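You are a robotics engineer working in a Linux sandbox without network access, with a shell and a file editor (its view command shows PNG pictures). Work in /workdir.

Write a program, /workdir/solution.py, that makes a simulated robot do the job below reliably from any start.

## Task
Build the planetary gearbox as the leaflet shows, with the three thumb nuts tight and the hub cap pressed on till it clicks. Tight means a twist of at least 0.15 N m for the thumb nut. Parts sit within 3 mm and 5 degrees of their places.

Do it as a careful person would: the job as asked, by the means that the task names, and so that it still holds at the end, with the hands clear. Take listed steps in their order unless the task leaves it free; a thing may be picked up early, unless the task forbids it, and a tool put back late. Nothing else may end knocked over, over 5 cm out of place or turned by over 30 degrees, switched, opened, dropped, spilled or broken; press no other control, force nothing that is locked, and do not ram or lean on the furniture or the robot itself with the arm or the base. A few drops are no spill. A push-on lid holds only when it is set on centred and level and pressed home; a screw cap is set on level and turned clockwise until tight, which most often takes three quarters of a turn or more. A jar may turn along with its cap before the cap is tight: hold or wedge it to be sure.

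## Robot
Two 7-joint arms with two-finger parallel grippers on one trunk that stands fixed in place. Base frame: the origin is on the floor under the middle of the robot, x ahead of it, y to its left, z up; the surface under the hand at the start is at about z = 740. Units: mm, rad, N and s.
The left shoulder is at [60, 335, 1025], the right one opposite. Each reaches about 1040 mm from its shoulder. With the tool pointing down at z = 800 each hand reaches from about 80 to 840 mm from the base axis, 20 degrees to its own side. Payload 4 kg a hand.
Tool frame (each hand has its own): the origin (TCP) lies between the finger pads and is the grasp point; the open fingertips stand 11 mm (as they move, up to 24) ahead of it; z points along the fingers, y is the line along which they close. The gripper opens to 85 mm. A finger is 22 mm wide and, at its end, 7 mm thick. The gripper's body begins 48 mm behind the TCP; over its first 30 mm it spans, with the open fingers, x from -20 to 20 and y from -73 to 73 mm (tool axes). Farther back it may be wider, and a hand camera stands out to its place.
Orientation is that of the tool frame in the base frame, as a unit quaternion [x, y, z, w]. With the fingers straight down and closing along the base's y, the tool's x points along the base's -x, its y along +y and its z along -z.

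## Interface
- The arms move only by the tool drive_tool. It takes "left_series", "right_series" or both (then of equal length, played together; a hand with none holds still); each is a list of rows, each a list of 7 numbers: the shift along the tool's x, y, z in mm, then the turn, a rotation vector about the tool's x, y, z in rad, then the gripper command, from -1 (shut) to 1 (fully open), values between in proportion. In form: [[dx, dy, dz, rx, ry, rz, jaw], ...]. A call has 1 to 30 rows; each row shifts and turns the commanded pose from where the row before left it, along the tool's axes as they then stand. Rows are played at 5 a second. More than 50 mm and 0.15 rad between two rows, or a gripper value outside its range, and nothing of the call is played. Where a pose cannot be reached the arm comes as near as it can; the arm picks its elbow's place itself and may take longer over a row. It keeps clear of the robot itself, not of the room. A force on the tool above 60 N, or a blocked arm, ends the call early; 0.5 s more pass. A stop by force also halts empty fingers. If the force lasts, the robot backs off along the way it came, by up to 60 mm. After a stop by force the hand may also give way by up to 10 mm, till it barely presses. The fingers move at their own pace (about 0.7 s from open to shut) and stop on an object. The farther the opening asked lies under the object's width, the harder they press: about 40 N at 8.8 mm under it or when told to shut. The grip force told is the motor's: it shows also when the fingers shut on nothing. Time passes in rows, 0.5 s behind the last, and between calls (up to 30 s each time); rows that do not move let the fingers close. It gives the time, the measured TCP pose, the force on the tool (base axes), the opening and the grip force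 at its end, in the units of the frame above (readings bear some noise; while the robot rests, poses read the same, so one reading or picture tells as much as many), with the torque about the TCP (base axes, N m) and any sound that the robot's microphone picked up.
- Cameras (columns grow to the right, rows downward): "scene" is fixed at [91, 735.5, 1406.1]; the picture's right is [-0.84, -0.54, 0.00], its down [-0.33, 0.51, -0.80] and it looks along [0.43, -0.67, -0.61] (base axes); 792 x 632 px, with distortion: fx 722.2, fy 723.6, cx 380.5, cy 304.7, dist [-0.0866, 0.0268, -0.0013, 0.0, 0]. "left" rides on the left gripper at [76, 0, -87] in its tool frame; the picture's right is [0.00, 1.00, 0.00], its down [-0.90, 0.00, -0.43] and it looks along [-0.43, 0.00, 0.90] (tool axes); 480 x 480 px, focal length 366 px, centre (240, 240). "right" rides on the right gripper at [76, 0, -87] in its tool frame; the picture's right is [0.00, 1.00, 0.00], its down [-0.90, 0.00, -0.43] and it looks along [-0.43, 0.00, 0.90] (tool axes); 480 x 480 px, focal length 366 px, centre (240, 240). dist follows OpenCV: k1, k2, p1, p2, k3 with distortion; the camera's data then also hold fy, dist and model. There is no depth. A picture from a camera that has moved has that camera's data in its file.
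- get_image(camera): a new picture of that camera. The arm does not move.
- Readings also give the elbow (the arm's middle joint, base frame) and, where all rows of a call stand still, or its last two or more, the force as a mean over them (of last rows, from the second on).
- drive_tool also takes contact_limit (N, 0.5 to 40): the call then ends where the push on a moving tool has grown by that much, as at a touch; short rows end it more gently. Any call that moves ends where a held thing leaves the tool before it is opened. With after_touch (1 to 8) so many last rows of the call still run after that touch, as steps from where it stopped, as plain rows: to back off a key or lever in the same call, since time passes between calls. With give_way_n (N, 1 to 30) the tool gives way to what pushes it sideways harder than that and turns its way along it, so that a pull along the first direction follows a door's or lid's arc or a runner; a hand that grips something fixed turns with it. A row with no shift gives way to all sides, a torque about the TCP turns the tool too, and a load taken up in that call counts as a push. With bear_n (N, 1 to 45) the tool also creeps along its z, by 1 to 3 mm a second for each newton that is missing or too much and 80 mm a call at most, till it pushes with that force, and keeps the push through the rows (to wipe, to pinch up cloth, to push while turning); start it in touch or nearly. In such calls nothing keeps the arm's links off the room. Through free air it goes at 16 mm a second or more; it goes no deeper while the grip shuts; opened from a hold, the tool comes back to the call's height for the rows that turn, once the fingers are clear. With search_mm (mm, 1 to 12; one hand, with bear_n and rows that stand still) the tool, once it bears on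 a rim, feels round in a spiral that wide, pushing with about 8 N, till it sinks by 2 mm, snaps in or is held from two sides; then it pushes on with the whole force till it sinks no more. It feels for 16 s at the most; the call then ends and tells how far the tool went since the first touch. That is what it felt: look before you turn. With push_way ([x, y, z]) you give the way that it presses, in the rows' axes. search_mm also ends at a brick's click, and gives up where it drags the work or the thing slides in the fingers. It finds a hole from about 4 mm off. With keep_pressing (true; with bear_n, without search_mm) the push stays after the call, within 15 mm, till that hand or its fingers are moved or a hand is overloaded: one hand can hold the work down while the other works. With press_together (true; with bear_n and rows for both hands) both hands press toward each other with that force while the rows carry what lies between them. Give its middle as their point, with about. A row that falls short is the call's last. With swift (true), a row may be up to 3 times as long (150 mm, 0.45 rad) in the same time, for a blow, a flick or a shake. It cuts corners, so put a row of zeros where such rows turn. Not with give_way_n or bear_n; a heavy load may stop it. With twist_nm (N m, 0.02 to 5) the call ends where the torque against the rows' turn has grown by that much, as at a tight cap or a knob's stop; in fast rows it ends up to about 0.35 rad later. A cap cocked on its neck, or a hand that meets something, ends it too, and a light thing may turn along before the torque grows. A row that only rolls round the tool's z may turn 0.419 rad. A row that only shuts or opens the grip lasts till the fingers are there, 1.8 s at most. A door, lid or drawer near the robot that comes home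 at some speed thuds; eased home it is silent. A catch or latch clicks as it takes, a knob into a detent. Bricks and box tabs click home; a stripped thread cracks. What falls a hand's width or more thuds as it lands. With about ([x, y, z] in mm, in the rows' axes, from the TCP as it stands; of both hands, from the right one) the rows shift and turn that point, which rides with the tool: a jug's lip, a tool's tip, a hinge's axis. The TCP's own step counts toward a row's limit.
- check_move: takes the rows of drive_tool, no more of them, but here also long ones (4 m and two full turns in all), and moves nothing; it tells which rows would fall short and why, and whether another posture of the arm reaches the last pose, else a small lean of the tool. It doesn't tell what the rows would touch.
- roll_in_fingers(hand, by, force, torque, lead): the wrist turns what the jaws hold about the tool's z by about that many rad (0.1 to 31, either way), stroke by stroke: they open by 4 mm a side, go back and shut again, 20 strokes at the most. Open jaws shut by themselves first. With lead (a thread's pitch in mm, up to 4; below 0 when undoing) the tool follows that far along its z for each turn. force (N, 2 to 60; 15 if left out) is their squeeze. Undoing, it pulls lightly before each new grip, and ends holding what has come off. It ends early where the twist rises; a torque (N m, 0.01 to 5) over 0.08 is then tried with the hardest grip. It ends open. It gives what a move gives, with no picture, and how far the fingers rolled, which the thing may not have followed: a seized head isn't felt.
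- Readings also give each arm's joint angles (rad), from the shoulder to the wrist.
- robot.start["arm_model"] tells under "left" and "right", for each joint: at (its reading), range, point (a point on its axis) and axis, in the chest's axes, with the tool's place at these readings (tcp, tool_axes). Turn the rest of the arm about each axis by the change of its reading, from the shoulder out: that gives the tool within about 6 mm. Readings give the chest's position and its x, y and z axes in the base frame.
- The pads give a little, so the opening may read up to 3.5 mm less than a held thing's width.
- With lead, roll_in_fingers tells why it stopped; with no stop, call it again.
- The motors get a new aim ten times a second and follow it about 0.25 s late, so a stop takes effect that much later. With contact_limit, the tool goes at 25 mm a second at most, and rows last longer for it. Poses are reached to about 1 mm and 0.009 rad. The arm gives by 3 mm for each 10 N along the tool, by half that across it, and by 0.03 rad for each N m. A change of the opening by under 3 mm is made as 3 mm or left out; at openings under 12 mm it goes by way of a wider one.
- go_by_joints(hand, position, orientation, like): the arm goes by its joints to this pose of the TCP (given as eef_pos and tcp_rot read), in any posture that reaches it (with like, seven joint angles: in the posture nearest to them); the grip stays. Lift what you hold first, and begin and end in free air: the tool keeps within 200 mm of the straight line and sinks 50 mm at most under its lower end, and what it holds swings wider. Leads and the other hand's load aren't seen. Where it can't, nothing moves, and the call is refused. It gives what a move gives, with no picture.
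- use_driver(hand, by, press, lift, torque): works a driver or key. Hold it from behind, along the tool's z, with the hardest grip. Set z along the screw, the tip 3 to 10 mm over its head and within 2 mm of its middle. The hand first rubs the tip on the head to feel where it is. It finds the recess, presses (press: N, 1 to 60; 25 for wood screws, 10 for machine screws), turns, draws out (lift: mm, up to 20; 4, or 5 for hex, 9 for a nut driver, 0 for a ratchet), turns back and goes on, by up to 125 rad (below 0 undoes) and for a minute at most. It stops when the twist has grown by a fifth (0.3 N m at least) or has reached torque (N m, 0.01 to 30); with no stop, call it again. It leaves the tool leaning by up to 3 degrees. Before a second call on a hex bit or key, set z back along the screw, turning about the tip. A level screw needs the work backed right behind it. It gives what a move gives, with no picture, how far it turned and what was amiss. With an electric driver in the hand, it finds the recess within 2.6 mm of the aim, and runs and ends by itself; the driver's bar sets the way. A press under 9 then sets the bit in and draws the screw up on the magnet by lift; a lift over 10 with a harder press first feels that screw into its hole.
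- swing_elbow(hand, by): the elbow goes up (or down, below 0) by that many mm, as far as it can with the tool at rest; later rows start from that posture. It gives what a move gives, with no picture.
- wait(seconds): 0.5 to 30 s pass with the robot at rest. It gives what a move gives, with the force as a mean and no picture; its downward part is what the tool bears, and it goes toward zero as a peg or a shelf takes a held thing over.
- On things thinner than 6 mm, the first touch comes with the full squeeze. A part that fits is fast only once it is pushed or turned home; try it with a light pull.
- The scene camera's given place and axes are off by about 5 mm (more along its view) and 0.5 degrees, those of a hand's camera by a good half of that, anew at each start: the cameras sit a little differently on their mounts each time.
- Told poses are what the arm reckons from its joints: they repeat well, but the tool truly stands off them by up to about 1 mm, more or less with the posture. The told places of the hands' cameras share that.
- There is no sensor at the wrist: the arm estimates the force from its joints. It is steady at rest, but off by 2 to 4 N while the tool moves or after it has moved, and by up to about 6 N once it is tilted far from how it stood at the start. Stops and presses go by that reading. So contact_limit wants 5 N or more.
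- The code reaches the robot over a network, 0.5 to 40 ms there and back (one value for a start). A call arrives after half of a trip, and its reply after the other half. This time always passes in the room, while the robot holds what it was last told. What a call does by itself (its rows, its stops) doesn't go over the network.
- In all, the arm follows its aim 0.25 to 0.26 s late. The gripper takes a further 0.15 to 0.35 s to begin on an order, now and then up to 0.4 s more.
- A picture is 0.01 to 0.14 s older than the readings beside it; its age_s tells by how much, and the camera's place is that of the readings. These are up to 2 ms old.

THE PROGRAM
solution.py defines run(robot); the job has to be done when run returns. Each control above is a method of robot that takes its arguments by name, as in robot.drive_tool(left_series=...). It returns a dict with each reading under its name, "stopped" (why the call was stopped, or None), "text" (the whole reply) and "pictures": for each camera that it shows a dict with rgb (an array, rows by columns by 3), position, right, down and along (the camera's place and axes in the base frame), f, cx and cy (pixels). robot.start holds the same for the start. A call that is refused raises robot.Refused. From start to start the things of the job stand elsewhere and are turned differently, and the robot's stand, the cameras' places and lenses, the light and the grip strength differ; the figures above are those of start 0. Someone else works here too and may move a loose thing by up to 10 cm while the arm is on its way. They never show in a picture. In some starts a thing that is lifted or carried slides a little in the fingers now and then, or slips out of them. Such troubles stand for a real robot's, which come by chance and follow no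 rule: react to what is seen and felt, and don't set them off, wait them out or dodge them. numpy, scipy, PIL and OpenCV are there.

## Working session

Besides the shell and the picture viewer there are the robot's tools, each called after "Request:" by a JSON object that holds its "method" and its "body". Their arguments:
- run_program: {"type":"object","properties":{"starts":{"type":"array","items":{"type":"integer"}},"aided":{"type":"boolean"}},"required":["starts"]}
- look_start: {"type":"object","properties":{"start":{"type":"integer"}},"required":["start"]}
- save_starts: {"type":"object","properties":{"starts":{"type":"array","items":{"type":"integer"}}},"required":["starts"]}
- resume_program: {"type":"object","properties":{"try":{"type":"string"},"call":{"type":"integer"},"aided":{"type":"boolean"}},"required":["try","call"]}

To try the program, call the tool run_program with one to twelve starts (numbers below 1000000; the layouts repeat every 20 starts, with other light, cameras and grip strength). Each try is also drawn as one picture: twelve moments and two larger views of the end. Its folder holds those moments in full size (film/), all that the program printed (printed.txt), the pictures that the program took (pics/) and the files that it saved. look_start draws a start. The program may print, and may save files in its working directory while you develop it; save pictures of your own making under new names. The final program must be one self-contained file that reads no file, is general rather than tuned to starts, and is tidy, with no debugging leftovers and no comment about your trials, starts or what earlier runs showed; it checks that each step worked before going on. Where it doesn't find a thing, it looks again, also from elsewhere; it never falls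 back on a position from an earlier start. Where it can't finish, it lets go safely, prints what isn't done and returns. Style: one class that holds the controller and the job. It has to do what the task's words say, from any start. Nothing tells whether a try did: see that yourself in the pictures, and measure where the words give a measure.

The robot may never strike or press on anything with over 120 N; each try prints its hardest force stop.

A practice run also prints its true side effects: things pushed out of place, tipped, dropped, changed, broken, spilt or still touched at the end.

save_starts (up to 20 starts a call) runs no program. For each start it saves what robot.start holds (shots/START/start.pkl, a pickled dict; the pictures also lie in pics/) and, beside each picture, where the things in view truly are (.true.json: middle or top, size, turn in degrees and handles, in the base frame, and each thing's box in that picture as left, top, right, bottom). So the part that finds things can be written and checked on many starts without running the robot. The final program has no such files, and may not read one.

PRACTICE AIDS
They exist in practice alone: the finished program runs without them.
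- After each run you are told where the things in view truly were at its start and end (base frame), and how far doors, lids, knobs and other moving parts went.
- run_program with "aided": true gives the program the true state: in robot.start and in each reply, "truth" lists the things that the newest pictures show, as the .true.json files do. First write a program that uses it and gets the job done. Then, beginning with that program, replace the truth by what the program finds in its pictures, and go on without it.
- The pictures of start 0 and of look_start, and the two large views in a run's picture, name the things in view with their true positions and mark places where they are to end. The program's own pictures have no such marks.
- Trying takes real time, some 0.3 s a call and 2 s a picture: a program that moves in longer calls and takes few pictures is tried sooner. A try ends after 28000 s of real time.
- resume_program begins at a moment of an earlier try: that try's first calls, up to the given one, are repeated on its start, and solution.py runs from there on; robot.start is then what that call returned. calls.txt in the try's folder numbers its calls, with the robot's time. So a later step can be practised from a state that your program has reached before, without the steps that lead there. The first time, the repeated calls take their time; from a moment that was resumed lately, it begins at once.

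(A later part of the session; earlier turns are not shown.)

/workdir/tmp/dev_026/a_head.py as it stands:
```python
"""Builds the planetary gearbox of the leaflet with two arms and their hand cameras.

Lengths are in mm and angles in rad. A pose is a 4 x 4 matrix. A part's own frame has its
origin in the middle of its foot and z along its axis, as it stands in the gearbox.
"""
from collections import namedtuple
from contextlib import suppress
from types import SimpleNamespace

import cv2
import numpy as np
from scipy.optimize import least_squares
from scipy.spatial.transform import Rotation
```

```bash
cd /workdir; cat dev/h_place.py dev/i_fasten.py dev/j_job.py dev/z_tail.py
```

```text
    # ------------------------------------------------------------------ fitting parts

    def phase(self, seat):
        """How the part has to be turned on the plate to mesh with those that are there."""
        gears = [(np.arctan2(pose[1, 3], pose[0, 3]), self.yaw(pose)) for name, pose in self.built if name == "planet"]
        sun = next((self.yaw(pose) for name, pose in self.built if name == "sun"), 0.0)
        if seat.name == "planet":
            return 2 * np.arctan2(seat.y, seat.x) - sun + np.pi / 12
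        if seat.name == "ring":
            return np.angle(sum(np.exp(36j * (at + (turn - at) / 3 + np.pi / 36)) for at, turn in gears)) / 36
        return 0.0

    def placing(self, hand, seat, held):
        """The best of the poses in the plate's frame that seat the part, and its cost."""
        count = {"planet": 12, "spider": 3}.get(seat.name, 36)
        phase = self.phase(seat)
        targets = np.array([self.pose((seat.x, seat.y, seat.z), (0, 0, phase + 2 * np.pi * k / count)) for k in range(count)])
        tools = targets @ np.linalg.inv(held)
        across = tools[:, :2, 3] if GRIPS[seat.name].middle else tools[:, :2, 1]
        askew = self.wrap(np.degrees(np.arctan2(across[:, 1], across[:, 0])) - seat.across, seat.period or 1)
        world = self.plate @ tools
        body = self.hand_points(20, 20)
        costs = (askew / 12) ** 2 + self.strain(hand, self.lifted(world, max(HOVER - seat.z, 10))) + self.crowding(world, body[body[:, 2] < -45])
        return targets[costs.argmin()], costs.min()

    def track_plate(self, view, others=()):
        """Brings the plate's pose up to date as this view has it. Returns whether it was seen."""
        others = self.gearbox()[1:] + list(others)
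        fit = self.fit("plate", self.plate, [view], (1.5, 1.5, 0.7, 0.002, 0.002, 0.01), (4, 3, 2, 1.5, 1, 1), others)
        if fit.support < 0.55:
            wide = self.fit("plate", self.plate, [view], (6, 6, 0.7, 0.002, 0.002, 0.08), (14, 10, 7, 5, 3, 2, 1.5, 1, 1), others)
            fit = max(fit, wide, key=lambda f: f.support)
        if fit.support > SEEN + 0.05:
            self.plate = fit.pose
        return fit.support > SEEN + 0.05

    def gap(self, hand, target):
        """How far the held part still stands above its seat."""
        return (self.tool(hand) @ self.held.pose - self.plate @ target)[2, 3]

    def over(self, target, z):
        """The tool's pose with the held part's foot at this height over the plate's underside."""
        return self.lifted(self.plate @ target @ np.linalg.inv(self.held.pose), z - target[2, 3])

    def sight(self, hand, seat, target):
        """Measures the held part and the plate in one picture. Returns the part's target."""
        view = self.look(hand)
        self.measure_held(view)
        if not self.track_plate(view, [(seat.name, view.tool @ self.held.pose)]):
            raise Setback("the plate is not where it was")
        if seat.name not in ("planet", "ring", "spider"):
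            target = target @ self.spin(self.yaw(np.linalg.inv(self.plate @ target) @ view.tool @ self.held.pose))
        return target

    def lower(self, hand, seat, target):
        """Lowers the held part till it touches, slowly where it enters and where it ends."""
        levels = np.r_[np.arange(seat.entry + 1, seat.entry - 5, -1.5), seat.z + np.arange(7.5, -4, -1.5)]
        levels = np.unique(levels[levels < seat.z + self.gap(hand, target)].round(1))[::-1]
        self.move(hand, *(self.over(target, z) for z in levels), step=4, contact_limit=self.touch_limit(hand))

    def wriggle(self, hand, seat, target):
        """Turns a toothed part under a light push till it drops in."""
        stuck = self.gap(hand, target)
        for angle in WRIGGLES.get(seat.name, ()):
            target = target @ self.spin(angle)
            self.move(hand, self.over(target, seat.z + self.gap(hand, target)), rest=2, bear_n=6)
            if self.gap(hand, target) < stuck - 2.5:
                return self.lower(hand, seat, target)

    def insert(self, hand, seat):
        """Brings the held part to its seat and leaves it there."""
        target, _ = self.placing(hand, seat, self.held.pose)
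        if seat.name == "nut":
            target = target @ self.spin(self.stroke_start(hand, seat) - self.wrist_turn(hand, self.over(target, HOVER))[2])
        if not self.reach(hand, self.over(target, max(HOVER, seat.entry + 10))):
            raise Setback("the gearbox is out of reach")
        for attempt, nudge in enumerate(NUDGES):
            target = self.sight(hand, seat, target)
            aim = self.pose(self.plate[:3, :3].T @ self.tool(hand)[:3, :3] @ (*nudge, 0)) @ target
            if not attempt:
                self.move(hand, self.over(aim, max(HOVER - 6, seat.entry + 3)))
            self.steer(hand, self.over(aim, seat.entry + 3), step=5, contact_limit=self.touch_limit(hand))
            self.lower(hand, seat, aim)
            if self.gap(hand, target) > seat.play and (attempt or seat.name == "wheel"):
                self.wriggle(hand, seat, aim)
            if self.gap(hand, target) < seat.play and self.gap(hand, self.sight(hand, seat, target)) < seat.play + 0.7:
                break
            self.move(hand, self.lifted(self.aim[hand], seat.entry + 5 - seat.z - self.gap(hand, target)), step=5, rest=1)
        else:
            raise Setback(f"the {seat.name} does not go home")
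        width, self.held = self.held.width, None
        if seat.name == "nut":
            self.stroke(hand, STROKE)
        self.let_go(hand, width + 8)

    def view_seat(self, seat):
        """A picture of the gearbox from above this seat. The plate is found anew if it has moved."""
        for _ in range(3):
            place = self.carry(self.plate, (seat.x, seat.y, seat.z))
            hand = self.nearer_hand(place + 95 * UP)
            turn = np.clip(self.wrist_turn(hand, self.aim[hand])[2], -1.2, 1.2)
            view = self.look_at(hand, place, (-10, 0, 95), turn)
            if self.track_plate(view):
                return view
            self.find_plate()
        raise Unfinished("the plate could not be measured")

    def follow_gears(self, view):
        """Notes how the sun and the planets are turned."""
        for k, (name, pose) in enumerate(self.built):
            if name in ("sun", "planet"):
                others = self.gearbox()
                _, at = others.pop(k + 1)
                fit = max((self.fit(name, at @ self.spin(a), [view], (0.3, 0.3, 0.3, 0.003, 0.003, 0.1), (3, 2, 1.5, 1), others)
                           for a in (0, -0.17, 0.17)), key=lambda f: f.support)
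                self.built[k] = name, self.pose(pose[:3, 3], (0, 0, self.yaw(np.linalg.inv(self.plate) @ fit.pose)))

    def review(self, seat):
        """Looks whether the part sits in its seat, and notes it as built if so. Returns it if it is stuck above."""
        def support(fit):
            if seat.name != "spacer":
                return fit.support
            top = self.carry(fit.pose, np.c_[self.polygon(5.8), np.full(72, 18)])
            column, row = self.project(view, top).round().astype(int).clip(0, len(view.light) - 1).T
            return fit.support * min(self.mask(view, "grey")[row, column].mean() / 0.7, 1) ** 2

        view = self.view_seat(seat)
        turns = (0,) if seat.name == "spider" else self.turns(seat.name)
        fits = [self.fit(seat.name, self.plate @ self.pose((seat.x, seat.y, z), (0, 0, self.phase(seat) + turn)), [view],
                         (0.5, 0.5, 2, 0.03, 0.03, 0.1), (3, 2, 1.5, 1, 1), self.gearbox())
                for z in np.arange(seat.z, seat.entry + 4, 3.5) for turn in turns]
        best = max(fits, key=support)
        seated = max((f for f in fits if f.pose[2, 3] - self.plate[2, 3] < seat.z + seat.play + 0.5), key=support, default=None)
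        if seated and support(seated) > max(SEEN, 0.85 * support(best)):
            self.built.append((seat.name, self.pose((seat.x, seat.y, seat.z), (0, 0, self.yaw(np.linalg.inv(self.plate) @ seated.pose)))))
            best = None
        self.follow_gears(view)
        if best and support(best) > SEEN + 0.1:
            return Part(seat.name, best.pose, best.support)
        return None

    # ------------------------------------------------------------------ the nuts and the cap

    def stroke_start(self, hand, seat):
        """The wrist's turn from which it can make a whole clockwise stroke over this seat."""
        x, y, _ = self.carry(self.plate, (seat.x, seat.y, 0)) - self.shoulder(hand)
        return min(np.arctan2(y, x) + SIDE[hand] * 0.85 + STROKE / 2, 2.6)

    def insist(self, hand, poses):
        """Plays these poses, whether or not the work lets the tool follow them."""
        if self.drive(hand, poses):
            self.aim[hand] = self.tool(hand)
            raise Setback("the arm was stopped")

    def roll(self, hand, angle):
        """Turns the tool about its own axis, clockwise as seen from behind it."""
        count = int(abs(angle) / 0.41) + 1
        self.insist(hand, [self.aim[hand] @ self.spin(angle * (k + 1) / count) for k in range(count)])

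    def stroke(self, hand, angle):
        """Turns the nut between the fingers with a grip so light that it slips before the plate would turn."""
        self.opening[hand] = GRIPS["nut"].width - 2.5
        self.insist(hand, [self.aim[hand], self.lifted(self.aim[hand], -0.1 - THREAD_PITCH * angle / (2 * np.pi))])
        self.roll(hand, angle)

    def watch_nut(self, hand, seat, heights=(0,)):
        """Measures the nut on its pin, at about one of these heights over its seat. Returns its height and turn."""
        view, slack = self.look(hand), (0.2, 0.2, 1.5 if len(heights) > 1 else 0.2, 0.005, 0.005, 0.2)
        if not self.track_plate(view):
            raise Setback("the plate is not where it was")
        guesses = [self.plate @ self.pose((seat.x, seat.y, seat.z + z), (0, 0, turn))
                   for z in heights for turn in self.turns("nut")]
        best = self.best(self.fit("nut", guess, [view], slack, (3, 2, 1.5, 1, 1)) for guess in guesses)
        if best.support < SEEN - 0.1 * (len(heights) == 1):
            raise Setback("the nut is not seen on its pin")
        seen = np.linalg.inv(self.plate) @ best.pose
        self.built[-1] = "nut", self.pose((seat.x, seat.y, seen[2, 3]), (0, 0, self.yaw(seen)))
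        return seen[2, 3], self.yaw(seen)

    def over_seat(self, hand, seat, z, width, turn):
        """The tool's pose on the seat's axis, with its fingertips at this height over the plate's underside."""
        return self.upright(hand, self.carry(self.plate, (seat.x, seat.y, z + self.tip(width))), turn)

    def twist(self, hand):
        return self.reading[hand + "_ft_torque"][2]

    def run_down(self, hand, seat):
        """Spins the nut down its thread, stroke by stroke, till it has all but reached the spider.

        Returns the twists that the wrist felt with no load.
        """
        grip, turn = GRIPS["nut"], self.stroke_start(hand, seat)
        if not self.reach(hand, self.over_seat(hand, seat, HOVER + 8, grip.width, turn), opening=grip.width + 8):
            raise Setback("the nut is out of reach")
        idle, pins, offset, left = [], [], np.zeros(3), 0.4
        for _ in range(18):
            z, _ = self.watch_nut(hand, seat, (0, 2.5, 5, 7))
            idle.append(self.twist(hand))
            pins.append(self.carry(self.plate, (seat.x, seat.y, 0)) * (1, 1, 0))
            if z < seat.z + left:
                return idle
            if len(pins) > 1:  # a stroke off the pin's axis drags the plate along
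                offset = np.clip(offset - 0.4 * (pins[-1] - pins[-2]), -1.5, 1.5)
            tool = self.pose(offset) @ self.over_seat(hand, seat, z + grip.levels[0], grip.width, turn)
            if self.steer(hand, tool, 0.6, step=5, contact_limit=9):
                raise Setback("the fingers touch something beside the nut")
            angle = min((z - seat.z - 0.2) / THREAD_PITCH * 2 * np.pi, STROKE)
            left = 0.4 if angle == STROKE else 1.0
            self.stroke(hand, angle)
            self.move(hand, opening=grip.width + 8, rest=1)
            self.roll(hand, -angle)
        raise Setback("the nut does not go down its thread")

    def press_on(self, hand, tool, force):
        """Sets the shut fingertips on what lies just under this pose, and presses with the force."""
        self.move(hand, self.lifted(self.aim[hand], max(tool[2, 3] + 6 - self.aim[hand][2, 3], 0)), step=8)
        self.move(hand, self.lifted(tool, 6), rest=1)
        self.move(hand, opening=0, rest=1)
        self.steer(hand, self.lifted(tool, 2))
        for _ in range(9):
            if self.bear(hand, tool, force, 0) < 1.5:
                break
        if self.reading[hand + "_force"][2] < 0.8 * force:
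            raise Setback("the fingers find nothing to press on")

    def astray(self, hand, tool):
        return (self.tool(hand) - tool)[:3, 3] * (1, 1, 0)

    def bear(self, hand, tool, force, angle):
        """Keeps the fingertips on this pose with the force, and turns them by the angle. Returns how much deeper it aims."""
        inward = (self.shoulder(hand) - tool[:3, 3]) * (1, 1, 0)
        astray = self.astray(hand, tool)
        if np.linalg.norm(astray) > 6 or self.tool(hand)[2, 3] < tool[2, 3] - 6:
            raise Setback("the fingers do not stay on the part")
        room = ARM_GIVE - (self.tool(hand) - self.aim[hand])[2, 3]
        depth = min((0.2 if angle else 0.55) * (force - self.reading[hand + "_force"][2]), 8, room)
        shift = depth * (0.19 * inward / np.linalg.norm(inward) - UP)
        shift -= astray * max(1 - 1.2 / (np.linalg.norm(astray) + 1e-9), 0)
        self.insist(hand, [self.pose(shift * s) @ self.aim[hand] @ self.spin(angle * s) for s in (0.5, 1, 1)])
        return depth

    def ease_off(self, hand, tool):
        """Takes the push away and lifts the fingertips over this pose."""
        free = self.aim[hand].copy()
        free[:3, 3] = tool[:3, 3] + 8 * UP
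        self.move(hand, free, step=9, rest=1)

    def tighten(self, hand, seat):
        """Twists the nut under the pressed fingertips till they slip on it. Returns the twists felt as they slip."""
        step, twists = np.radians(15), []
        _, before = self.watch_nut(hand, seat)
        tool = self.over_seat(hand, seat, seat.z + self.models["nut"].height, 0, self.stroke_start(hand, seat))
        self.press_on(hand, tool, NUT_PRESS)
        for _ in range(round(STROKE / step)):
            self.bear(hand, tool, NUT_PRESS, step)
            _, turn = self.watch_nut(hand, seat)
            lags = abs(self.wrap(turn - before, 2 * step)) < 0.6 * step
            twists, before = twists + [self.twist(hand)] if lags else [], turn
            if len(twists) == 3 or np.linalg.norm(self.astray(hand, tool)) > 4.5:
                break
        self.ease_off(hand, tool)
        return twists

    def screw_down(self, seat):
        """Runs the nut down, and tightens it at least twice over, till the twist is felt."""
        hand = self.nearer_hand(self.carry(self.plate, (seat.x, seat.y, HOVER + 30)))
        idle, slips = self.run_down(hand, seat), []
        for _ in range(5):
            idle.append(self.twist(hand))
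            twists = self.tighten(hand, seat)
            slips += [twists] * (len(twists) > 1)
            if len(slips) > 1 and np.mean(slips[-2] + slips[-1]) - np.mean(idle) > TIGHT:
                return
        raise Setback("the nut is not felt to be tight")

    def snap_cap(self, seat):
        hand = self.nearer_hand(self.carry(self.plate, (0, 0, seat.z + 50)))
        tool = self.over_seat(hand, seat, seat.z + self.models["cap"].height + 1, 0, 0)
        if not self.reach(hand, self.lifted(tool, 15), opening=0):
            raise Setback("the cap is out of reach")
        self.press_on(hand, tool, CAP_PRESS)
        self.ease_off(hand, tool)
        if not self.clicked:
            raise Setback("the cap has not clicked")

    # ------------------------------------------------------------------ the job

    def look_round(self):
        """Finds the plate, learns on it how each camera sits, and maps the table."""
        for hand in SIDE:
            self.set_posture(hand)
        self.find_plate()
        close, wide = {}, {}
        for hand in (self.working, OTHER[self.working]):
            close[hand], wide[hand] = self.calibrate(hand), self.overview(hand)
        wood, seen = self.wood_map([view for hand in SIDE for view in close[hand] + wide[hand]])
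        self.chart_table(wood, seen)
        self.sightings = self.note_sightings(wide["left"]) + self.note_sightings(wide["right"])
        self.boards = [self.find_board(hand, wide[hand]).pose for hand in SIDE]
        self.chart_ground(wood)
        for hand in SIDE:
            self.survey(wide[hand])

    def free_hand(self):
        """Lifts the working hand clear, and sets down on the table what it holds. Returns where, or None."""
        hand, place = self.working, None
        try:
            if not self.held and 5 < self.width(hand) < 77:
                self.move(hand, opening=self.width(hand) + 8, rest=1)
            self.move(hand, self.lifted(self.aim[hand], max(self.rise(hand, self.aim[hand]), 0)), step=6)
            if self.held:
                name = self.held.name
                goal, _ = self.set_down(hand, name, self.held.pose)
                self.put_down(hand, goal)
                place = self.middle_of(name, goal)
        except Setback as setback:
            print(setback)
            self.let_go(hand, self.width(hand) + 10)
        return place

    def bring(self, part, seat):
        """Brings the part to its seat, or first to a better place. Returns where to look for it if it is not seated."""
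        try:
            plan = self.choose_plan(part, seat)
            if not self.pick(plan.part, plan.hold):
                return self.middle_of(part.name, part.pose)
            if plan.seats:
                self.insert(plan.hold.hand, seat)
            else:
                self.put_down(plan.hold.hand, plan.goal)
            return self.middle_of(part.name, plan.goal)
        except Setback as setback:
            print(setback)
            below = self.tool(self.working)[:3, 3] * (1, 1, 0) + BOARD_TOP * UP
            place = self.free_hand()
            return below if place is None else place

    def install(self, seat):
        """Finds a part for this seat and fits it."""
        count, earlier = len(self.built), self.gearbox_views()
        part = self.locate(seat.name)
        self.bad_grasps = []
        for _ in range(TRIES):
            place = self.bring(part, seat)
            part = self.review(seat)
            if len(self.built) > count:
                return
            part = (self.find_fallen(seat.name, earlier) or part or self.inspect(seat.name, place, 45)
                    or self.locate(seat.name))
        raise Unfinished(f"a {seat.name} could not be fitted")

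    def fasten(self, seat):
        """Tightens a nut or presses the cap home. Returns whether that is done and the part is still seen there."""
        count, fast = len(self.built), True
        try:
            (self.screw_down if seat.name == "nut" else self.snap_cap)(seat)
        except Setback as setback:
            print(setback)
            self.free_hand()
            fast = False
        self.built.pop()
        self.review(seat)
        return fast and len(self.built) == count

    def do_step(self, number):
        """Does one step of the leaflet. Returns whether its part is fast where it has to be."""
        seat = LEAFLET[number]
        for _ in range(3):
            if len(self.built) == number:
                self.clicked = False
                self.install(seat)
            if seat.name not in ("nut", "cap") or self.fasten(seat):
                return True
        if len(self.built) == number:
            raise Unfinished(f"a {seat.name} does not stay in its place")
        return False

    def withdraw(self):
        """Lets go of everything and takes both hands back to where they began."""
        self.free_hand()
        for hand in (self.working, OTHER[self.working]):
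            self.travel(hand, self.upright(hand, self.robot.start[hand + "_eef_pos"]), opening=85)

    def build(self):
        """Works through the leaflet, and ends with the hands clear."""
        undone = []
        try:
            self.look_round()
            for number, seat in enumerate(LEAFLET):
                if not self.do_step(number):
                    undone.append(f"a {seat.name} is not known to be fast")
        except (Unfinished, self.robot.Refused) as trouble:
            print(trouble)
        undone += [f"a {seat.name} is not fitted" for seat in LEAFLET[len(self.built):]]
        print("Not done: " + "; ".join(undone) if undone else "The gearbox is built.")
        self.withdraw()


def run(robot):
    GearboxBuilder(robot).build()
```

```bash
cd /workdir; cat dev/X_log.py dev/S.py dev/SF.py dev/F.py; cat tmp/t36.py tmp/t37.py; cat tmp/ed.py
```

```text
import pickle, time, traceback, functools
np.set_printoptions(suppress=True, linewidth=200, precision=2)
TR = open('trace.txt', 'w')


def tr(*a):
    print(*a, file=TR, flush=True)


def ps(P):
    return f"{P[:3, 3]} r{np.degrees(Rotation.from_matrix(P[:3, :3]).as_rotvec()).round(1)}"


class Tap:
    def __init__(s, robot):
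        s.r, s.n, s.start, s.Refused, s.calls = robot, 0, dict(robot.start), robot.Refused, []

    def __getattr__(s, name):
        def f(**kw):
            out = getattr(s.r, name)(**kw)
            s.n += 1
            if name != 'get_image':
                h = kw.get('hand') or ('left' if 'left_series' in kw else 'right')
                s.calls.append((s.n, name, kw, {k: v for k, v in out.items() if k != 'pictures'}))
                o = {k: v for k, v in kw.items() if not k.endswith('series') and k != 'hand'}
                if out.get('heard'): tr(f"    #{s.n} HEARD {out['heard']}")
                if name != 'check_move' and out.get('stopped') and 'as much as was asked' not in out['stopped']:
                    tr(f"    #{s.n} t{out['t']:.0f} {name} {o} pos{np.array(out[h + '_eef_pos'])} F{np.array(out[h + '_force'])} w{out[h + '_width']} stop={str(out['stopped'])[:int(s.__dict__.get('chars', 110))]}")
            return out
        return f


class Dev(GearboxBuilder):
    def __init__(self, robot):
        super().__init__(Tap(robot))
        self.log, self.tag, self.states, self.t0 = [], '', {}, time.time()

    def make_view(self, hand, picture, tool, width):
        v = super().make_view(hand, picture, tool, width)
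        import sys
        f, names = sys._getframe(2), []
        while f and len(names) < 3:
            names.append(f.f_code.co_name); f = f.f_back
        self.log.append(dict(hand=hand, rgb=cv2.imencode('.png', picture['rgb'])[1], f=picture['f'], cx=picture['cx'], cy=picture['cy'], tool=tool, width=width,
                             tag=(self.tag, *names), t=self.reading['t'], plate=self.plate, built=list(self.built), held=self.held and dict(vars(self.held)), call=self.robot.n))
        return v

    def keep(self, key):
        import zlib
        self.states[key] = (self.robot.n, zlib.compress(pickle.dumps({k: v for k, v in vars(self).items() if k not in ('robot', 'models', 'log', 'states', 'reading', 't0', 'rng')}), 1))
        tr(f"== {key} call {self.robot.n} t{self.reading['t']:.0f} real {time.time() - self.t0:.0f}")

    def restore(self, run, key):
        import zlib
        n, st = pickle.load(open(f'/workdir/runs/{run}/log.pkl', 'rb'))['states'][key]
        vars(self).update(pickle.loads(zlib.decompress(st) if st[0] == 0x78 else st)); self.robot.n = n
        self.reading = self.robot.r.wait(seconds=0.5); self.robot.n += 1

    def save(self):
        pickle.dump(dict(log=self.log, mount=self.mount, wood=self.wood, plate=self.plate, boards=self.boards, states=self.states, calls=self.robot.calls), open('log.pkl', 'wb'))

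    def v(self):
        return f'v{len(self.log) - 1}'

    def install(self, seat):
        self.tag = seat.name
        self.keep(len(self.built)); tr(seat.name)
        return super().install(seat)

    def fasten(self, seat):
        self.keep(f'f{len(self.built) - 1}')
        return super().fasten(seat)

    def survey(self, views):
        super().survey(views); tr('  survey', views[0].hand, self.v(), len(self.sightings))

    def find_plate(self):
        super().find_plate(); tr('  find_plate', self.v(), ps(self.plate))

    def inspect(self, name, place, *a):
        p = super().inspect(name, place, *a)
        tr('  inspect', self.v(), place.round(), p and f'{p.pose[:3, 3]} tilt {np.degrees(self.tilt(p.pose)):.0f} s{p.support:.2f}')
        return p

    def find_fallen(self, name, earlier):
        t = time.time(); p = super().find_fallen(name, earlier)
        tr('  fallen', self.v(), p and f'{(np.linalg.inv(self.plate) @ p.pose)[:3, 3]} tilt {np.degrees(self.tilt(p.pose)):.0f} s{p.support:.2f}', f'{time.time() - t:.0f}s')
        return p

    def within_reach(self, hand, *goals):
        r = super().within_reach(hand, *goals)
        if not r: tr('  short', hand, self.robot.calls[-1][3]['text'][22:150])
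        return r

    def choose_plan(self, part, seat):
        t = time.time(); p = super().choose_plan(part, seat); hold = p.hold; W = p.part.pose @ hold.tool
        tr(f'  plan {hold.hand} {"seats" if p.seats else "SHIFT"} cost {p.cost:.1f}/{hold.cost:.1f} open {hold.opening} turn {np.degrees(self.wrist_turn(hold.hand, W)).round()} in tool {np.linalg.inv(hold.tool)[:3, 3]}',
           '' if p.seats else f'to {ps(p.goal)} turn {np.degrees(self.wrist_turn(hold.hand, p.goal @ hold.tool)).round()} {time.time() - t:.0f}s')
        return p

    def pick(self, part, hold):
        ok = super().pick(part, hold)
        tr('  pick', self.v(), ok, 'w', self.width(hold.hand), 'grip', self.reading[hold.hand + '_grasp_force'])
        return ok

    def measure_held(self, view):
        a = self.held.pose
        r = super().measure_held(view); b = self.held.pose
        d, w = b[:3, 3] - a[:3, 3], np.degrees(self.rotvec(b @ np.linalg.inv(a)))
        tr('  held', self.v(), 'shift', d, 'turn', w.round(1), f's{r.support:.2f}', 'SLID' if np.abs(d).max() > 1 or abs(w[1]) > 2 else '')
        return r

    def track_plate(self, view, *o):
        a = self.plate
        r = super().track_plate(view, *o); d, w = self.plate[:3, 3] - a[:3, 3], np.degrees(self.rotvec(self.plate @ np.linalg.inv(a)))
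        if not r or np.abs(d).max() > 1.2 or abs(w[2]) > .7: tr('  plate', self.v(), d, w, r)
        return r

    def off(self, hand, target):
        T = self.tool(hand)
        return (T[:3, :3].T @ (T @ self.held.pose - self.plate @ target)[:3, 3])[:2]

    def lower(self, hand, seat, target):
        o = self.off(hand, target)
        super().lower(hand, seat, target)
        tr(f'  lower gap {self.gap(hand, target):.1f}', o, self.off(hand, target), 'turn', np.degrees(self.wrist_turn(hand, self.tool(hand))).round())

    def wriggle(self, hand, seat, target):
        super().wriggle(hand, seat, target)
        if seat.name in WRIGGLES: tr(f'  wriggle gap {self.gap(hand, target):.1f}')

    def review(self, seat):
        n = len(self.built); fits = []; orig = self.fit
        def fit(name, *a, **k):
            f = orig(name, *a, **k)
            if name == seat.name and a[2][2] == 2: fits.append(f)
            return f
        self.fit = fit
        try: r = super().review(seat)
        finally: del self.fit
        b = max(fits, key=lambda f: f.support)
        tr('  review', self.v(), 'SEATED' if len(self.built) > n else 'STUCK' if r else 'ABSENT', (np.linalg.inv(self.plate) @ b.pose)[:3, 3] - (seat.x, seat.y, seat.z), f'tilt {np.degrees(self.tilt(b.pose)):.1f} s{b.support:.2f}', [round(float(np.degrees(self.yaw(p)) % 30)) for n, p in self.built if n in ('sun', 'planet')])
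        return r

    def watch_nut(self, hand, *args):
        z, a = super().watch_nut(hand, *args); r = self.reading
        tr(f'    nut {self.v()} z {z:.2f} yaw {np.degrees(a) % 30:.1f} Q {r[hand + "_ft_torque"][2]} F {r[hand + "_force"]} off', (self.tool(hand) - self.plate @ self.built[-1][1])[:2, 3])
        return z, a

    def tighten(self, hand, seat):
        q = super().tighten(hand, seat); tr(f'  tighten {q} Q after {self.reading[hand + "_ft_torque"][2]}')
        return q

    def run_down(self, hand, seat):
        p = self.plate; q = super().run_down(hand, seat); tr(f'  run_down {hand} idle {np.mean(q):.2f} n {len(q)} plate moved', (self.plate - p)[:2, 3], f'{np.degrees(self.yaw(self.plate) - self.yaw(p)):.1f}')
        return q

    def press_on(self, hand, tool, force):
        super().press_on(hand, tool, force); tr('  pressed', self.reading[hand + '_force'], 'Q', self.reading[hand + '_ft_torque'][2], (self.tool(hand) - tool)[:3, 3], (self.aim[hand] - tool)[:3, 3])


def print(*a, file=None, flush=False):
    import builtins
    if file is not None or not str(a[0]).startswith('the '): builtins.print(*[str(x)[:60] if file is None else x for x in a], file=file, flush=flush)
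    if file is None: builtins.print('!!', *a, file=TR, flush=True)


class Stress(Dev):
    """drops parts over the gearbox on purpose"""
    def setup(self, first, seed, p=0.7, most=2):
        self.rng, self.first, self.p, self.most, self.drops = np.random.default_rng(seed), first, p, most, {}

    def insert(self, hand, seat):
        k, rng = len(self.built), self.rng
        if k >= self.first and self.drops.get(k, 0) < self.most and rng.random() < self.p:
            self.drops[k] = self.drops.get(k, 0) + 1
            target, _ = self.placing(hand, seat, self.held.pose)
            end = self.over(target, max(HOVER, seat.entry + 10))
            start = self.lifted(self.aim[hand], max(self.rise(hand, self.aim[hand]), 0))
            way = (start - end)[:3, 3] * (1, 1, 0); way /= np.linalg.norm(way)
            back = rng.uniform(3, 75) if seat.name not in ('ring',) else rng.uniform(3, 110)
            at = self.pose(way * back + np.r_[rng.normal(0, 6, 2), 0]) @ end
            self.reach(hand, at)
            tr('  DROP', seat.name, (np.linalg.inv(self.plate) @ self.tool(hand) @ self.held.pose)[:3, 3])
            self.held.width += 0
            self.move(hand, self.pose(-way * 12) @ self.aim[hand], opening=self.held.width + 9, step=4, rest=1)
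        return super().insert(hand, seat)

    def screw_down(self, seat):
        hand = self.nearer_hand(self.carry(self.plate, (seat.x, seat.y, HOVER + 30)))
        self.run_down(hand, seat)


def run(robot):
    g = Stress(robot)
    import os, re
    seed = int(abs(robot.start['left_eef_pos'][0] * 10 + robot.start['right_eef_pos'][1] * 100))
    tr('cwd', os.getcwd(), seed)
    g.setup((0, 4, 8)[seed % 3], seed)
    try:
        g.build()
    except Exception as e:
        tr('!! CRASH', traceback.format_exc()); print('CRASH', repr(e)[:200])
    finally:
        g.keep('end')
        g.save()


def run(robot):
    g = Dev(robot)
    try:
        g.build()
    except Exception as e:
        tr('!! CRASH', traceback.format_exc()); print('CRASH', repr(e)[:200])
    finally:
        g.keep('end')
        g.save()
# last look of pick, offline
import sys; sys.path.insert(0,'dev')
from vis import *
import re,time
for run in sys.argv[1:]:
    g,L=load2(run); name=None; part=None
    for l in open(f'runs/{run}/trace.txt'):
        if re.fullmatch(r'[a-z]+\n',l): name=l.strip()
        m=re.match(r'  inspect v(\d+) \[(.*?)\] \[(.*?)\] tilt (\d+) s(\S+)',l)
        if m: part=(int(m[1]),np.array([float(x) for x in m[3].split()]),int(m[4]),float(m[5]))
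        if re.match(r'  fallen v\d+ \[',l): part=None
        m=re.match(r'  pick v(\d+) (\w+)',l)
        if m and part and part[2]==0 and name in('bearing','spacer','cap'):
            v=L[int(m[1])]
            if 'pick' not in v.tag: continue
            P=g.pose(part[1])
            a=g.fit(name,P,[v],(1,1,.2,.005,.005,.03),(3,2,1.5,1))
            b=g.best(g.fit(name,g.pose((x,y,0))@P,[v],(1,1,.2,.005,.005,.03),(3,2,1.5,1)) for x in(-1.5,0,1.5) for y in (-1.5,0,1.5))
            if m[2]=='False' or b.support>1.1*a.support or a.support<.75*part[3]: print(run,name,m[1],m[2],v.hand,L[part[0]].hand,part[3],f'{a.support:.2f}',(a.pose-P)[:3,3],f'{b.support:.2f}',(b.pose-P)[:3,3])
import sys; sys.path.insert(0,'dev')
from vis import *
import zlib,time
def setup(run,i):
    g,L=load2(run); log=g.d['log']
    key=max((n,k) for k,(n,_) in g.d['states'].items() if n<=log[i]['call'] and k!='end')[1]
    vars(g).update(pickle.loads(zlib.decompress(g.d['states'][key][1]))); g.plate,g.built=log[i]['plate'],log[i]['built']; g.held=None
    return g,L,log
def fallen_blobs(g,L,log,i,name):
    j=max(k for k in range(i) if log[k]['tag'][2]=='gearbox_views'); views=[];blobs=[]; colour=SHAPES[name].colour
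    for a,b in((j-1,i-1),(j,i)):
        A,B=L[a],L[b]
        for v,k in((A,a),(B,b)): g.plate=log[k]['plate']; g.track_plate(v); v.plate=g.plate
        hidden=g.finger_mask(B,4); mask=g.changed(A,B)&g.mask(B,colour)&(1-hidden)
        views.append(B); blobs.append(max(g.patches(B,colour,mask,hidden,7),key=lambda b:b.area))
    return views,blobs
if __name__=='__main__':
    ims=[]
    for run,i,name,how in (('027_start15',91,'sun',0),('027_start7',199,'spider',1),('027_start11',159,'spider',1),('027_start7',130,'ring',1)):
        g,L,log=setup(run,i)
        if how: views,blobs=fallen_blobs(g,L,log,i,name)
        else: views=[L[i-1],L[i]]; blobs=[max(g.blobs(v,SHAPES[name].colour),key=lambda b:b.area) for v in views]
        fits=[]; orig=g.fit
        def fit(*a,**k):
            f=orig(*a,**k)
            if len(a)>5: fits.append(f)
            return f
        g.fit=fit; t=time.time(); p=g.recognise(name,views,blobs,g.gearbox() if how else ())
        b=max(fits,key=lambda f:(f.support-.2)*f.count**.5); print(run,name,p and p.support,b.pose[:3,3],np.degrees(g.tilt(b.pose)),b.support,b.count,[round(x.area) for x in blobs],time.time()-t)
        for v,bl in zip(views,blobs):
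            v.rgb=v.rgb.copy(); cv2.drawContours(v.rgb,cv2.findContours(bl.filled,0,1)[0],-1,(0,255,0),1); ims.append(draw(g,v,[(name,b.pose)],380))
    show(ims,4)
def sub(f,a,b,n=1):
    f='/workdir/dev/'+f if '/' not in f else f
    s=open(f).read(); assert s.count(a)>=1,(f,a); open(f,'w').write(s.replace(a,b,n))
def between(f,a,b,new):
    f='/workdir/dev/'+f if '/' not in f else f
    s=open(f).read(); i=s.index(a); j=s.index(b,i) if b else len(s); open(f,'w').write(s[:i]+new+s[j:])
```

View /workdir/tmp/a.png

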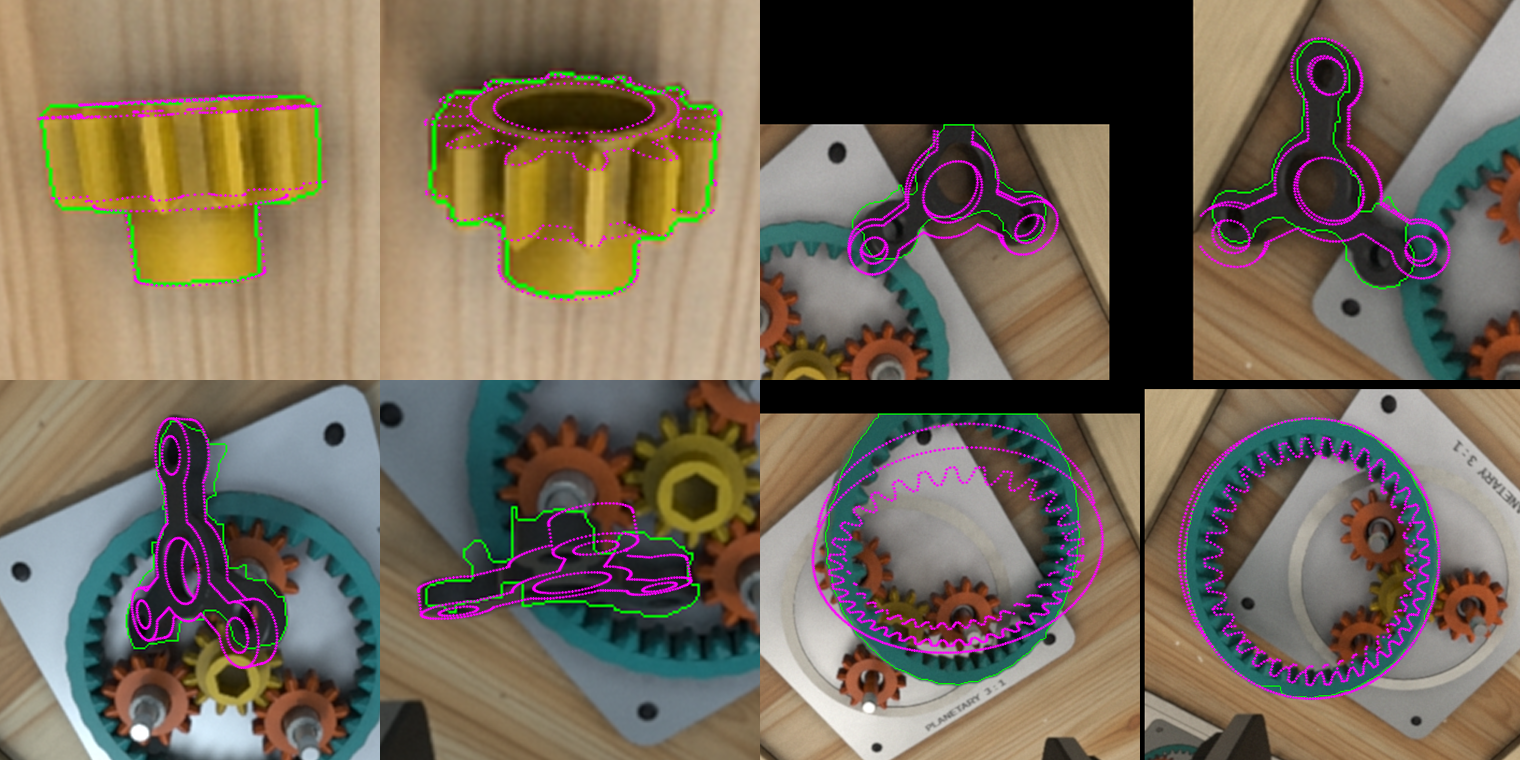

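```bash
cd /workdir; cat dev/vis.py; cat tmp/f.sh; sed -n 1,60p runs/027_start2/trace.txt | cut -c1-220
```

```text
import sys,pickle,numpy as np,cv2,glob
np.set_printoptions(suppress=True,linewidth=200,precision=2)
import os; os.chdir('/workdir')
src=''.join(open(f).read() for f in ['dev/a_head.py','dev/a_const.py']+sorted(glob.glob('dev/[b-y]_*.py')))
open('tmp/built.py','w').write(src); sys.path.insert(0,'/workdir/tmp')
from built import *
import built
G=GearboxBuilder
def blank():
    g=G.__new__(G); g.models={n:G.model(s) for n,s in SHAPES.items()}
    g.nominal=G.pose(CAMERA_PLACE,Rotation.from_matrix(CAMERA_AXES).as_matrix()); g.mount={h:g.nominal.copy() for h in ('left','right')}; g.wood={}; g.nominal_mount=g.nominal; g.built=[]; g.plate=None; g.held=None; g.boards=[]; g.ground=np.full(MAP_SIZE,TABLE,np.float32); g.clutter=g.ground.copy(); g.table_ends=dict.fromkeys(SIDE,np.inf); g.top_of_table=np.ones(MAP_SIZE,bool)
    return g
def view(g,p):
    R=Rotation.from_matrix(np.array([p['right'],p['down'],p['along']]).T).as_matrix()@g.nominal[:3,:3].T
    v=g.make_view(p['hand'],p,G.pose(p['tcp'][0],R),p['width']); v.rgb=p['rgb']; v.tag=p['tag']; return v
def load(g,run): return [view(g,p) for p in pickle.load(open(f'runs/{run}/log.pkl','rb'))]
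def draw(g,v,items,size=400,half=None,others=(),dots=True):
    n,P=items[0]; m=g.models[n]; c=g.project(v,g.carry(P,m.middle))
    if half is None:
        half=np.abs(g.project(v,g.carry(P,np.vstack(m.hulls)))-c).max()*1.25
    s=size/2/half; A=np.array([[s,0,size/2-s*c[0]],[0,s,size/2-s*c[1]]])
    im=cv2.warpAffine(v.rgb,A,(size,size),flags=cv2.INTER_CUBIC)
    for n,P in items if dots else []:
        pts,w=g.visible_edges(g.models[n],P,v,others)
        for q in g.project(v,g.carry(P,pts)):
            q=A@[q[0],q[1],1]; cv2.circle(im,(int(round(q[0]*8)),int(round(q[1]*8))),6,(255,0,255),-1,cv2.LINE_AA,3)
    return im
def label(im,t):
    cv2.putText(im,t,(2,12),0,.42,(0,0,0),3); cv2.putText(im,t,(2,12),0,.42,(255,255,255),1); return im
def show(ims,cols,out='tmp/a.png'):
    ims=list(ims)
    while len(ims)%cols: ims.append(ims[0]*0)
    cv2.imwrite(out,np.vstack([np.hstack(ims[i:i+cols]) for i in range(0,len(ims),cols)])[:,:,::-1])
def refine(g,name,data,slack=(3,3,3,.05,.05,.1),fix=(),iters=4,reach=1.2):
    """data: list of (views,pose). prints dr,dz per rim (joint least squares)."""
    m=g.models[name]; sh=m.shape
    rims=[Rim(z,o,s.x,s.y) for s in sh.solids for o in (s.outer,) for z,k in ((s.foot,'f'),(s.top,'t')) if o and k in s.edges]+list(sh.rims)
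    keys=[]; ids=[]
    for r in rims:
        k=(round(r.z,2),round(float(np.linalg.norm(g.polygon(r.outline),axis=1).max()),2))
        if k not in keys: keys.append(k)
        ids+=[keys.index(k)]*len(g.along_outline(r.outline,sh.gap)[0])
    ids=np.array(ids); K=len(keys); base=m.points.copy(); nrm=np.c_[m.ways[:,1],-m.ways[:,0],0*m.ways[:,0]]; x=np.zeros(2*K)
    vis=[]
    for views,P in data:
        vv=[]
        for v in views:
            pts,_=g.visible_edges(m,P,v,()); S=set(map(tuple,pts)); vv.append(np.array([tuple(p) in S for p in base]))
        vis.append(vv)
    poses=[P for _,P in data]
    for it in range(iters):
        H=np.eye(2*K)/1.0**2; b=-x/1.0**2; sup=np.zeros(K); cnt=np.zeros(K); sol=[]
        for k,c in fix: H[2*k+c,2*k+c]+=1e6
        pts=base+nrm*x[2*ids,None]+np.outer(x[2*ids+1],UP)
        for (views,_),P,vv in zip(data,poses,vis):
            A=[];B=[];e=[];w=[]
            for v,s in zip(views,vv):
                if not s.any(): continue
                W=g.carry(P,pts[s]); cam=g.camera(v); px,ac,miss,wt=g.match_edges(v,W,m.ways[s]@P[:3,:3].T,reach)
                pull=np.c_[ac,-((px-v.centre)*ac).sum(1)/v.focal]@cam[:3,:3].T*(v.focal/((W-cam[:3,3])@cam[:3,2]))[:,None]
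                A.append(np.c_[pull,np.cross(W-P[:3,3],pull)]); Bi=np.zeros((len(W),2*K)); i=np.arange(len(W))
                Bi[i,2*ids[s]]=(pull*(nrm[s]@P[:3,:3].T)).sum(1); Bi[i,2*ids[s]+1]=pull@P[:3,2]; B.append(Bi); e.append(miss); w.append(wt)
                np.add.at(sup,ids[s],wt); np.add.at(cnt,ids[s],1)
            A,B,e,w=np.vstack(A),np.vstack(B),np.concatenate(e),np.concatenate(w)
            Hi=np.linalg.inv(A.T*w@A+np.diag(1/np.square(slack))); AB=A.T*w@B
            H+=B.T*w@B-AB.T@Hi@AB; b+=B.T*w@e-AB.T@Hi@(A.T*w@e); sol.append((Hi,A.T*w@e,AB))
        dx=np.linalg.solve(H,b); x+=dx
        for i,(Hi,ae,AB) in enumerate(sol):
            c=Hi@(ae-AB@dx); o=poses[i][:3,3]; poses[i]=g.pose(o+c[:3],c[3:])@g.pose(-o)@poses[i]
    print(name)
    for k,key in enumerate(keys): print(f'  {k}: z {key[0]} -> {key[0]+x[2*k+1]:.2f}   r {key[1]} -> {key[1]+x[2*k]:.2f}   support {sup[k]/max(cnt[k],1):.2f} n {int(cnt[k])}')
    return poses
def load2(run):
    d=pickle.load(open(f'runs/{run}/log.pkl','rb')); g=blank(); g.mount=d['mount']; g.wood=d['wood']; g.plate=d['plate']; g.boards=d['boards']; g.built=[]; g.d=d
    class Lazy:
        tags=[p['tag'] for p in d['log']]
        def __len__(s): return len(d['log'])
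        def __getitem__(s,i):
            if isinstance(i,slice): return [s[k] for k in range(*i.indices(len(s)))]
            p=dict(d['log'][i]); p['rgb']=cv2.imdecode(p['rgb'],1); v=g.make_view(p['hand'],p,p['tool'],p['width']); v.rgb=p['rgb']; v.tag=p['tag']; v.t=p['t']; return v
    return g,Lazy()
#!/bin/sh
# unusual lines of traces
for r in "$@"; do echo "#### $r"; grep -nE 'SLID|STUCK|ABSENT|!!|#[0-9]|short|SHIFT|None$|False|find_plate|survey|run_down|tighten|== end' runs/$r/trace.txt | cut -c1-230; done
cwd /workdir/runs/027_start2 23094
  find_plate v2 [ 571.04 -106.34  740.  ] r[ -0.   -0.  -92.8]
  survey left v18 45
  survey right v18 40
== 0 call 45 t56 real 51
bearing
  inspect v22 [404. 241. 756.] [405.41 240.3  756.4 ] tilt 0 s0.83
  plan left seats cost 2.0/0.9 open 35 turn [-0.  0. -0.] in tool [-0.   -0.   25.62] 
  pick v23 True w 22.0 grip 45.0
  held v24 shift [ 0.08 -0.35  0.06] turn [0.  0.1 1.1] s0.87 
  plate v24 [ 1.29 -0.98  0.71] [0.03 0.04 0.26] True
  lower gap 1.2 [ 0.13 -0.21] [0.63 0.17] turn [-0.  0. 27.]
  held v25 shift [-0.01 -0.01  0.04] turn [0.  0.1 1.1] s0.84 
  review v26 SEATED [-0.01  0.02  0.37] tilt 0.6 s0.81 []
== 1 call 73 t95 real 86
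bearing
  inspect v30 [404. 121. 756.] [405.97 119.9  756.36] tilt 0 s0.80
  plan right seats cost 1.5/1.3 open 35 turn [ 0.  0. -3.] in tool [ 0.    0.   25.62] 
  pick v31 False w 34.9 grip 0.0
  review v32 ABSENT [ 0.12 -0.06  0.52] tilt 0.4 s0.17 []
  plate v33 [ 1.52 -0.41  0.31] [-0.02  0.04 -0.36] True
  fallen v33 None 4s
  inspect v35 [406. 120. 760.] [405.57 120.25 756.05] tilt 0 s0.78
  plan right seats cost 1.6/1.3 open 35 turn [ 0.  0. 27.] in tool [ 0.    0.   25.62] 
  pick v36 False w 35.3 grip 0.2
  plate v37 [-1.48  0.47 -0.07] [-0.01 -0.06  0.36] True
  review v37 ABSENT [ 0.09 -0.08  0.01] tilt 0.2 s0.15 []
  fallen v38 None 4s
  inspect v40 [406. 120. 760.] [405.66 120.29 755.43] tilt 0 s0.84
  plan right seats cost 1.6/1.3 open 35 turn [  0.   0. -32.] in tool [ 0.    0.   25.62] 
  pick v41 False w 35.3 grip 0.1
  review v42 ABSENT [0.02 0.16 2.89] tilt 0.3 s0.16 []
  plate v43 [1.64 0.38 0.33] [ 0.01  0.04 -0.29] True
  fallen v43 None 4s
  inspect v45 [406. 120. 759.] [405.52 120.09 756.3 ] tilt 0 s0.82
  plan right seats cost 1.7/1.4 open 35 turn [ 0.  0. 59.] in tool [-0.    0.   25.62] 
  pick v46 False w 35.3 grip 0.0
  plate v47 [-1.51 -0.58 -0.39] [-0.01 -0.03  0.31] True
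  review v47 ABSENT [ 0.08 -0.   -0.03] tilt 0.1 s0.17 []
  plate v48 [1.35 0.29 0.32] [ 0.01  0.05 -0.3 ] True
  fallen v48 None 4s
  inspect v50 [406. 120. 760.] [405.19 119.96 757.9 ] tilt 0 s0.77
  plan right seats cost 1.7/1.5 open 35 turn [ 0.  0. 87.] in tool [-0.    0.   25.62] 
  pick v51 False w 34.9 grip 0.0
  plate v52 [-1.57  0.05 -0.16] [-0.01 -0.02  0.35] True
  review v52 ABSENT [0.08 0.08 0.51] tilt 0.4 s0.18 []
  plate v53 [1.57 0.03 0.16] [ 0.    0.03 -0.38] True
  fallen v53 None 5s
  inspect v55 [405. 120. 761.] [405.37 119.77 756.23] tilt 0 s0.70
  plan right seats cost 1.8/1.4 open 35 turn [  0.   0. -58.] in tool [ 0.    0.   25.62] 
    #158 t217 drive_tool {} pos[405.6 121.1 795.4] F[ 0.  -1.1 -1. ] w9.4 stop=stopped in row 2 (right hand): the held thing left the tool; the commanded pose is now the measured one
!! the bearing is not in the fingers
  plate v57 [-1.67 -0.05 -0.06] [-0.02 -0.06  0.35] True
  review v57 ABSENT [0.15 0.06 0.04] tilt 0.3 s0.14 []
  plate v58 [ 1.67 -0.12  0.7 ] [-0.01  0.03 -0.36] True
  fallen v58 None 5s
  inspect v60 [406. 121. 749.] None
  inspect v62 [404. 182. 756.] [405.54 180.2  756.22] tilt 0 s0.83
  plan left seats cost 2.7/0.4 open 35 turn [ 0.  0. -1.] in tool [-0.   -0.   25.62] 
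  pick v63 True w 22.0 grip 44.9
```

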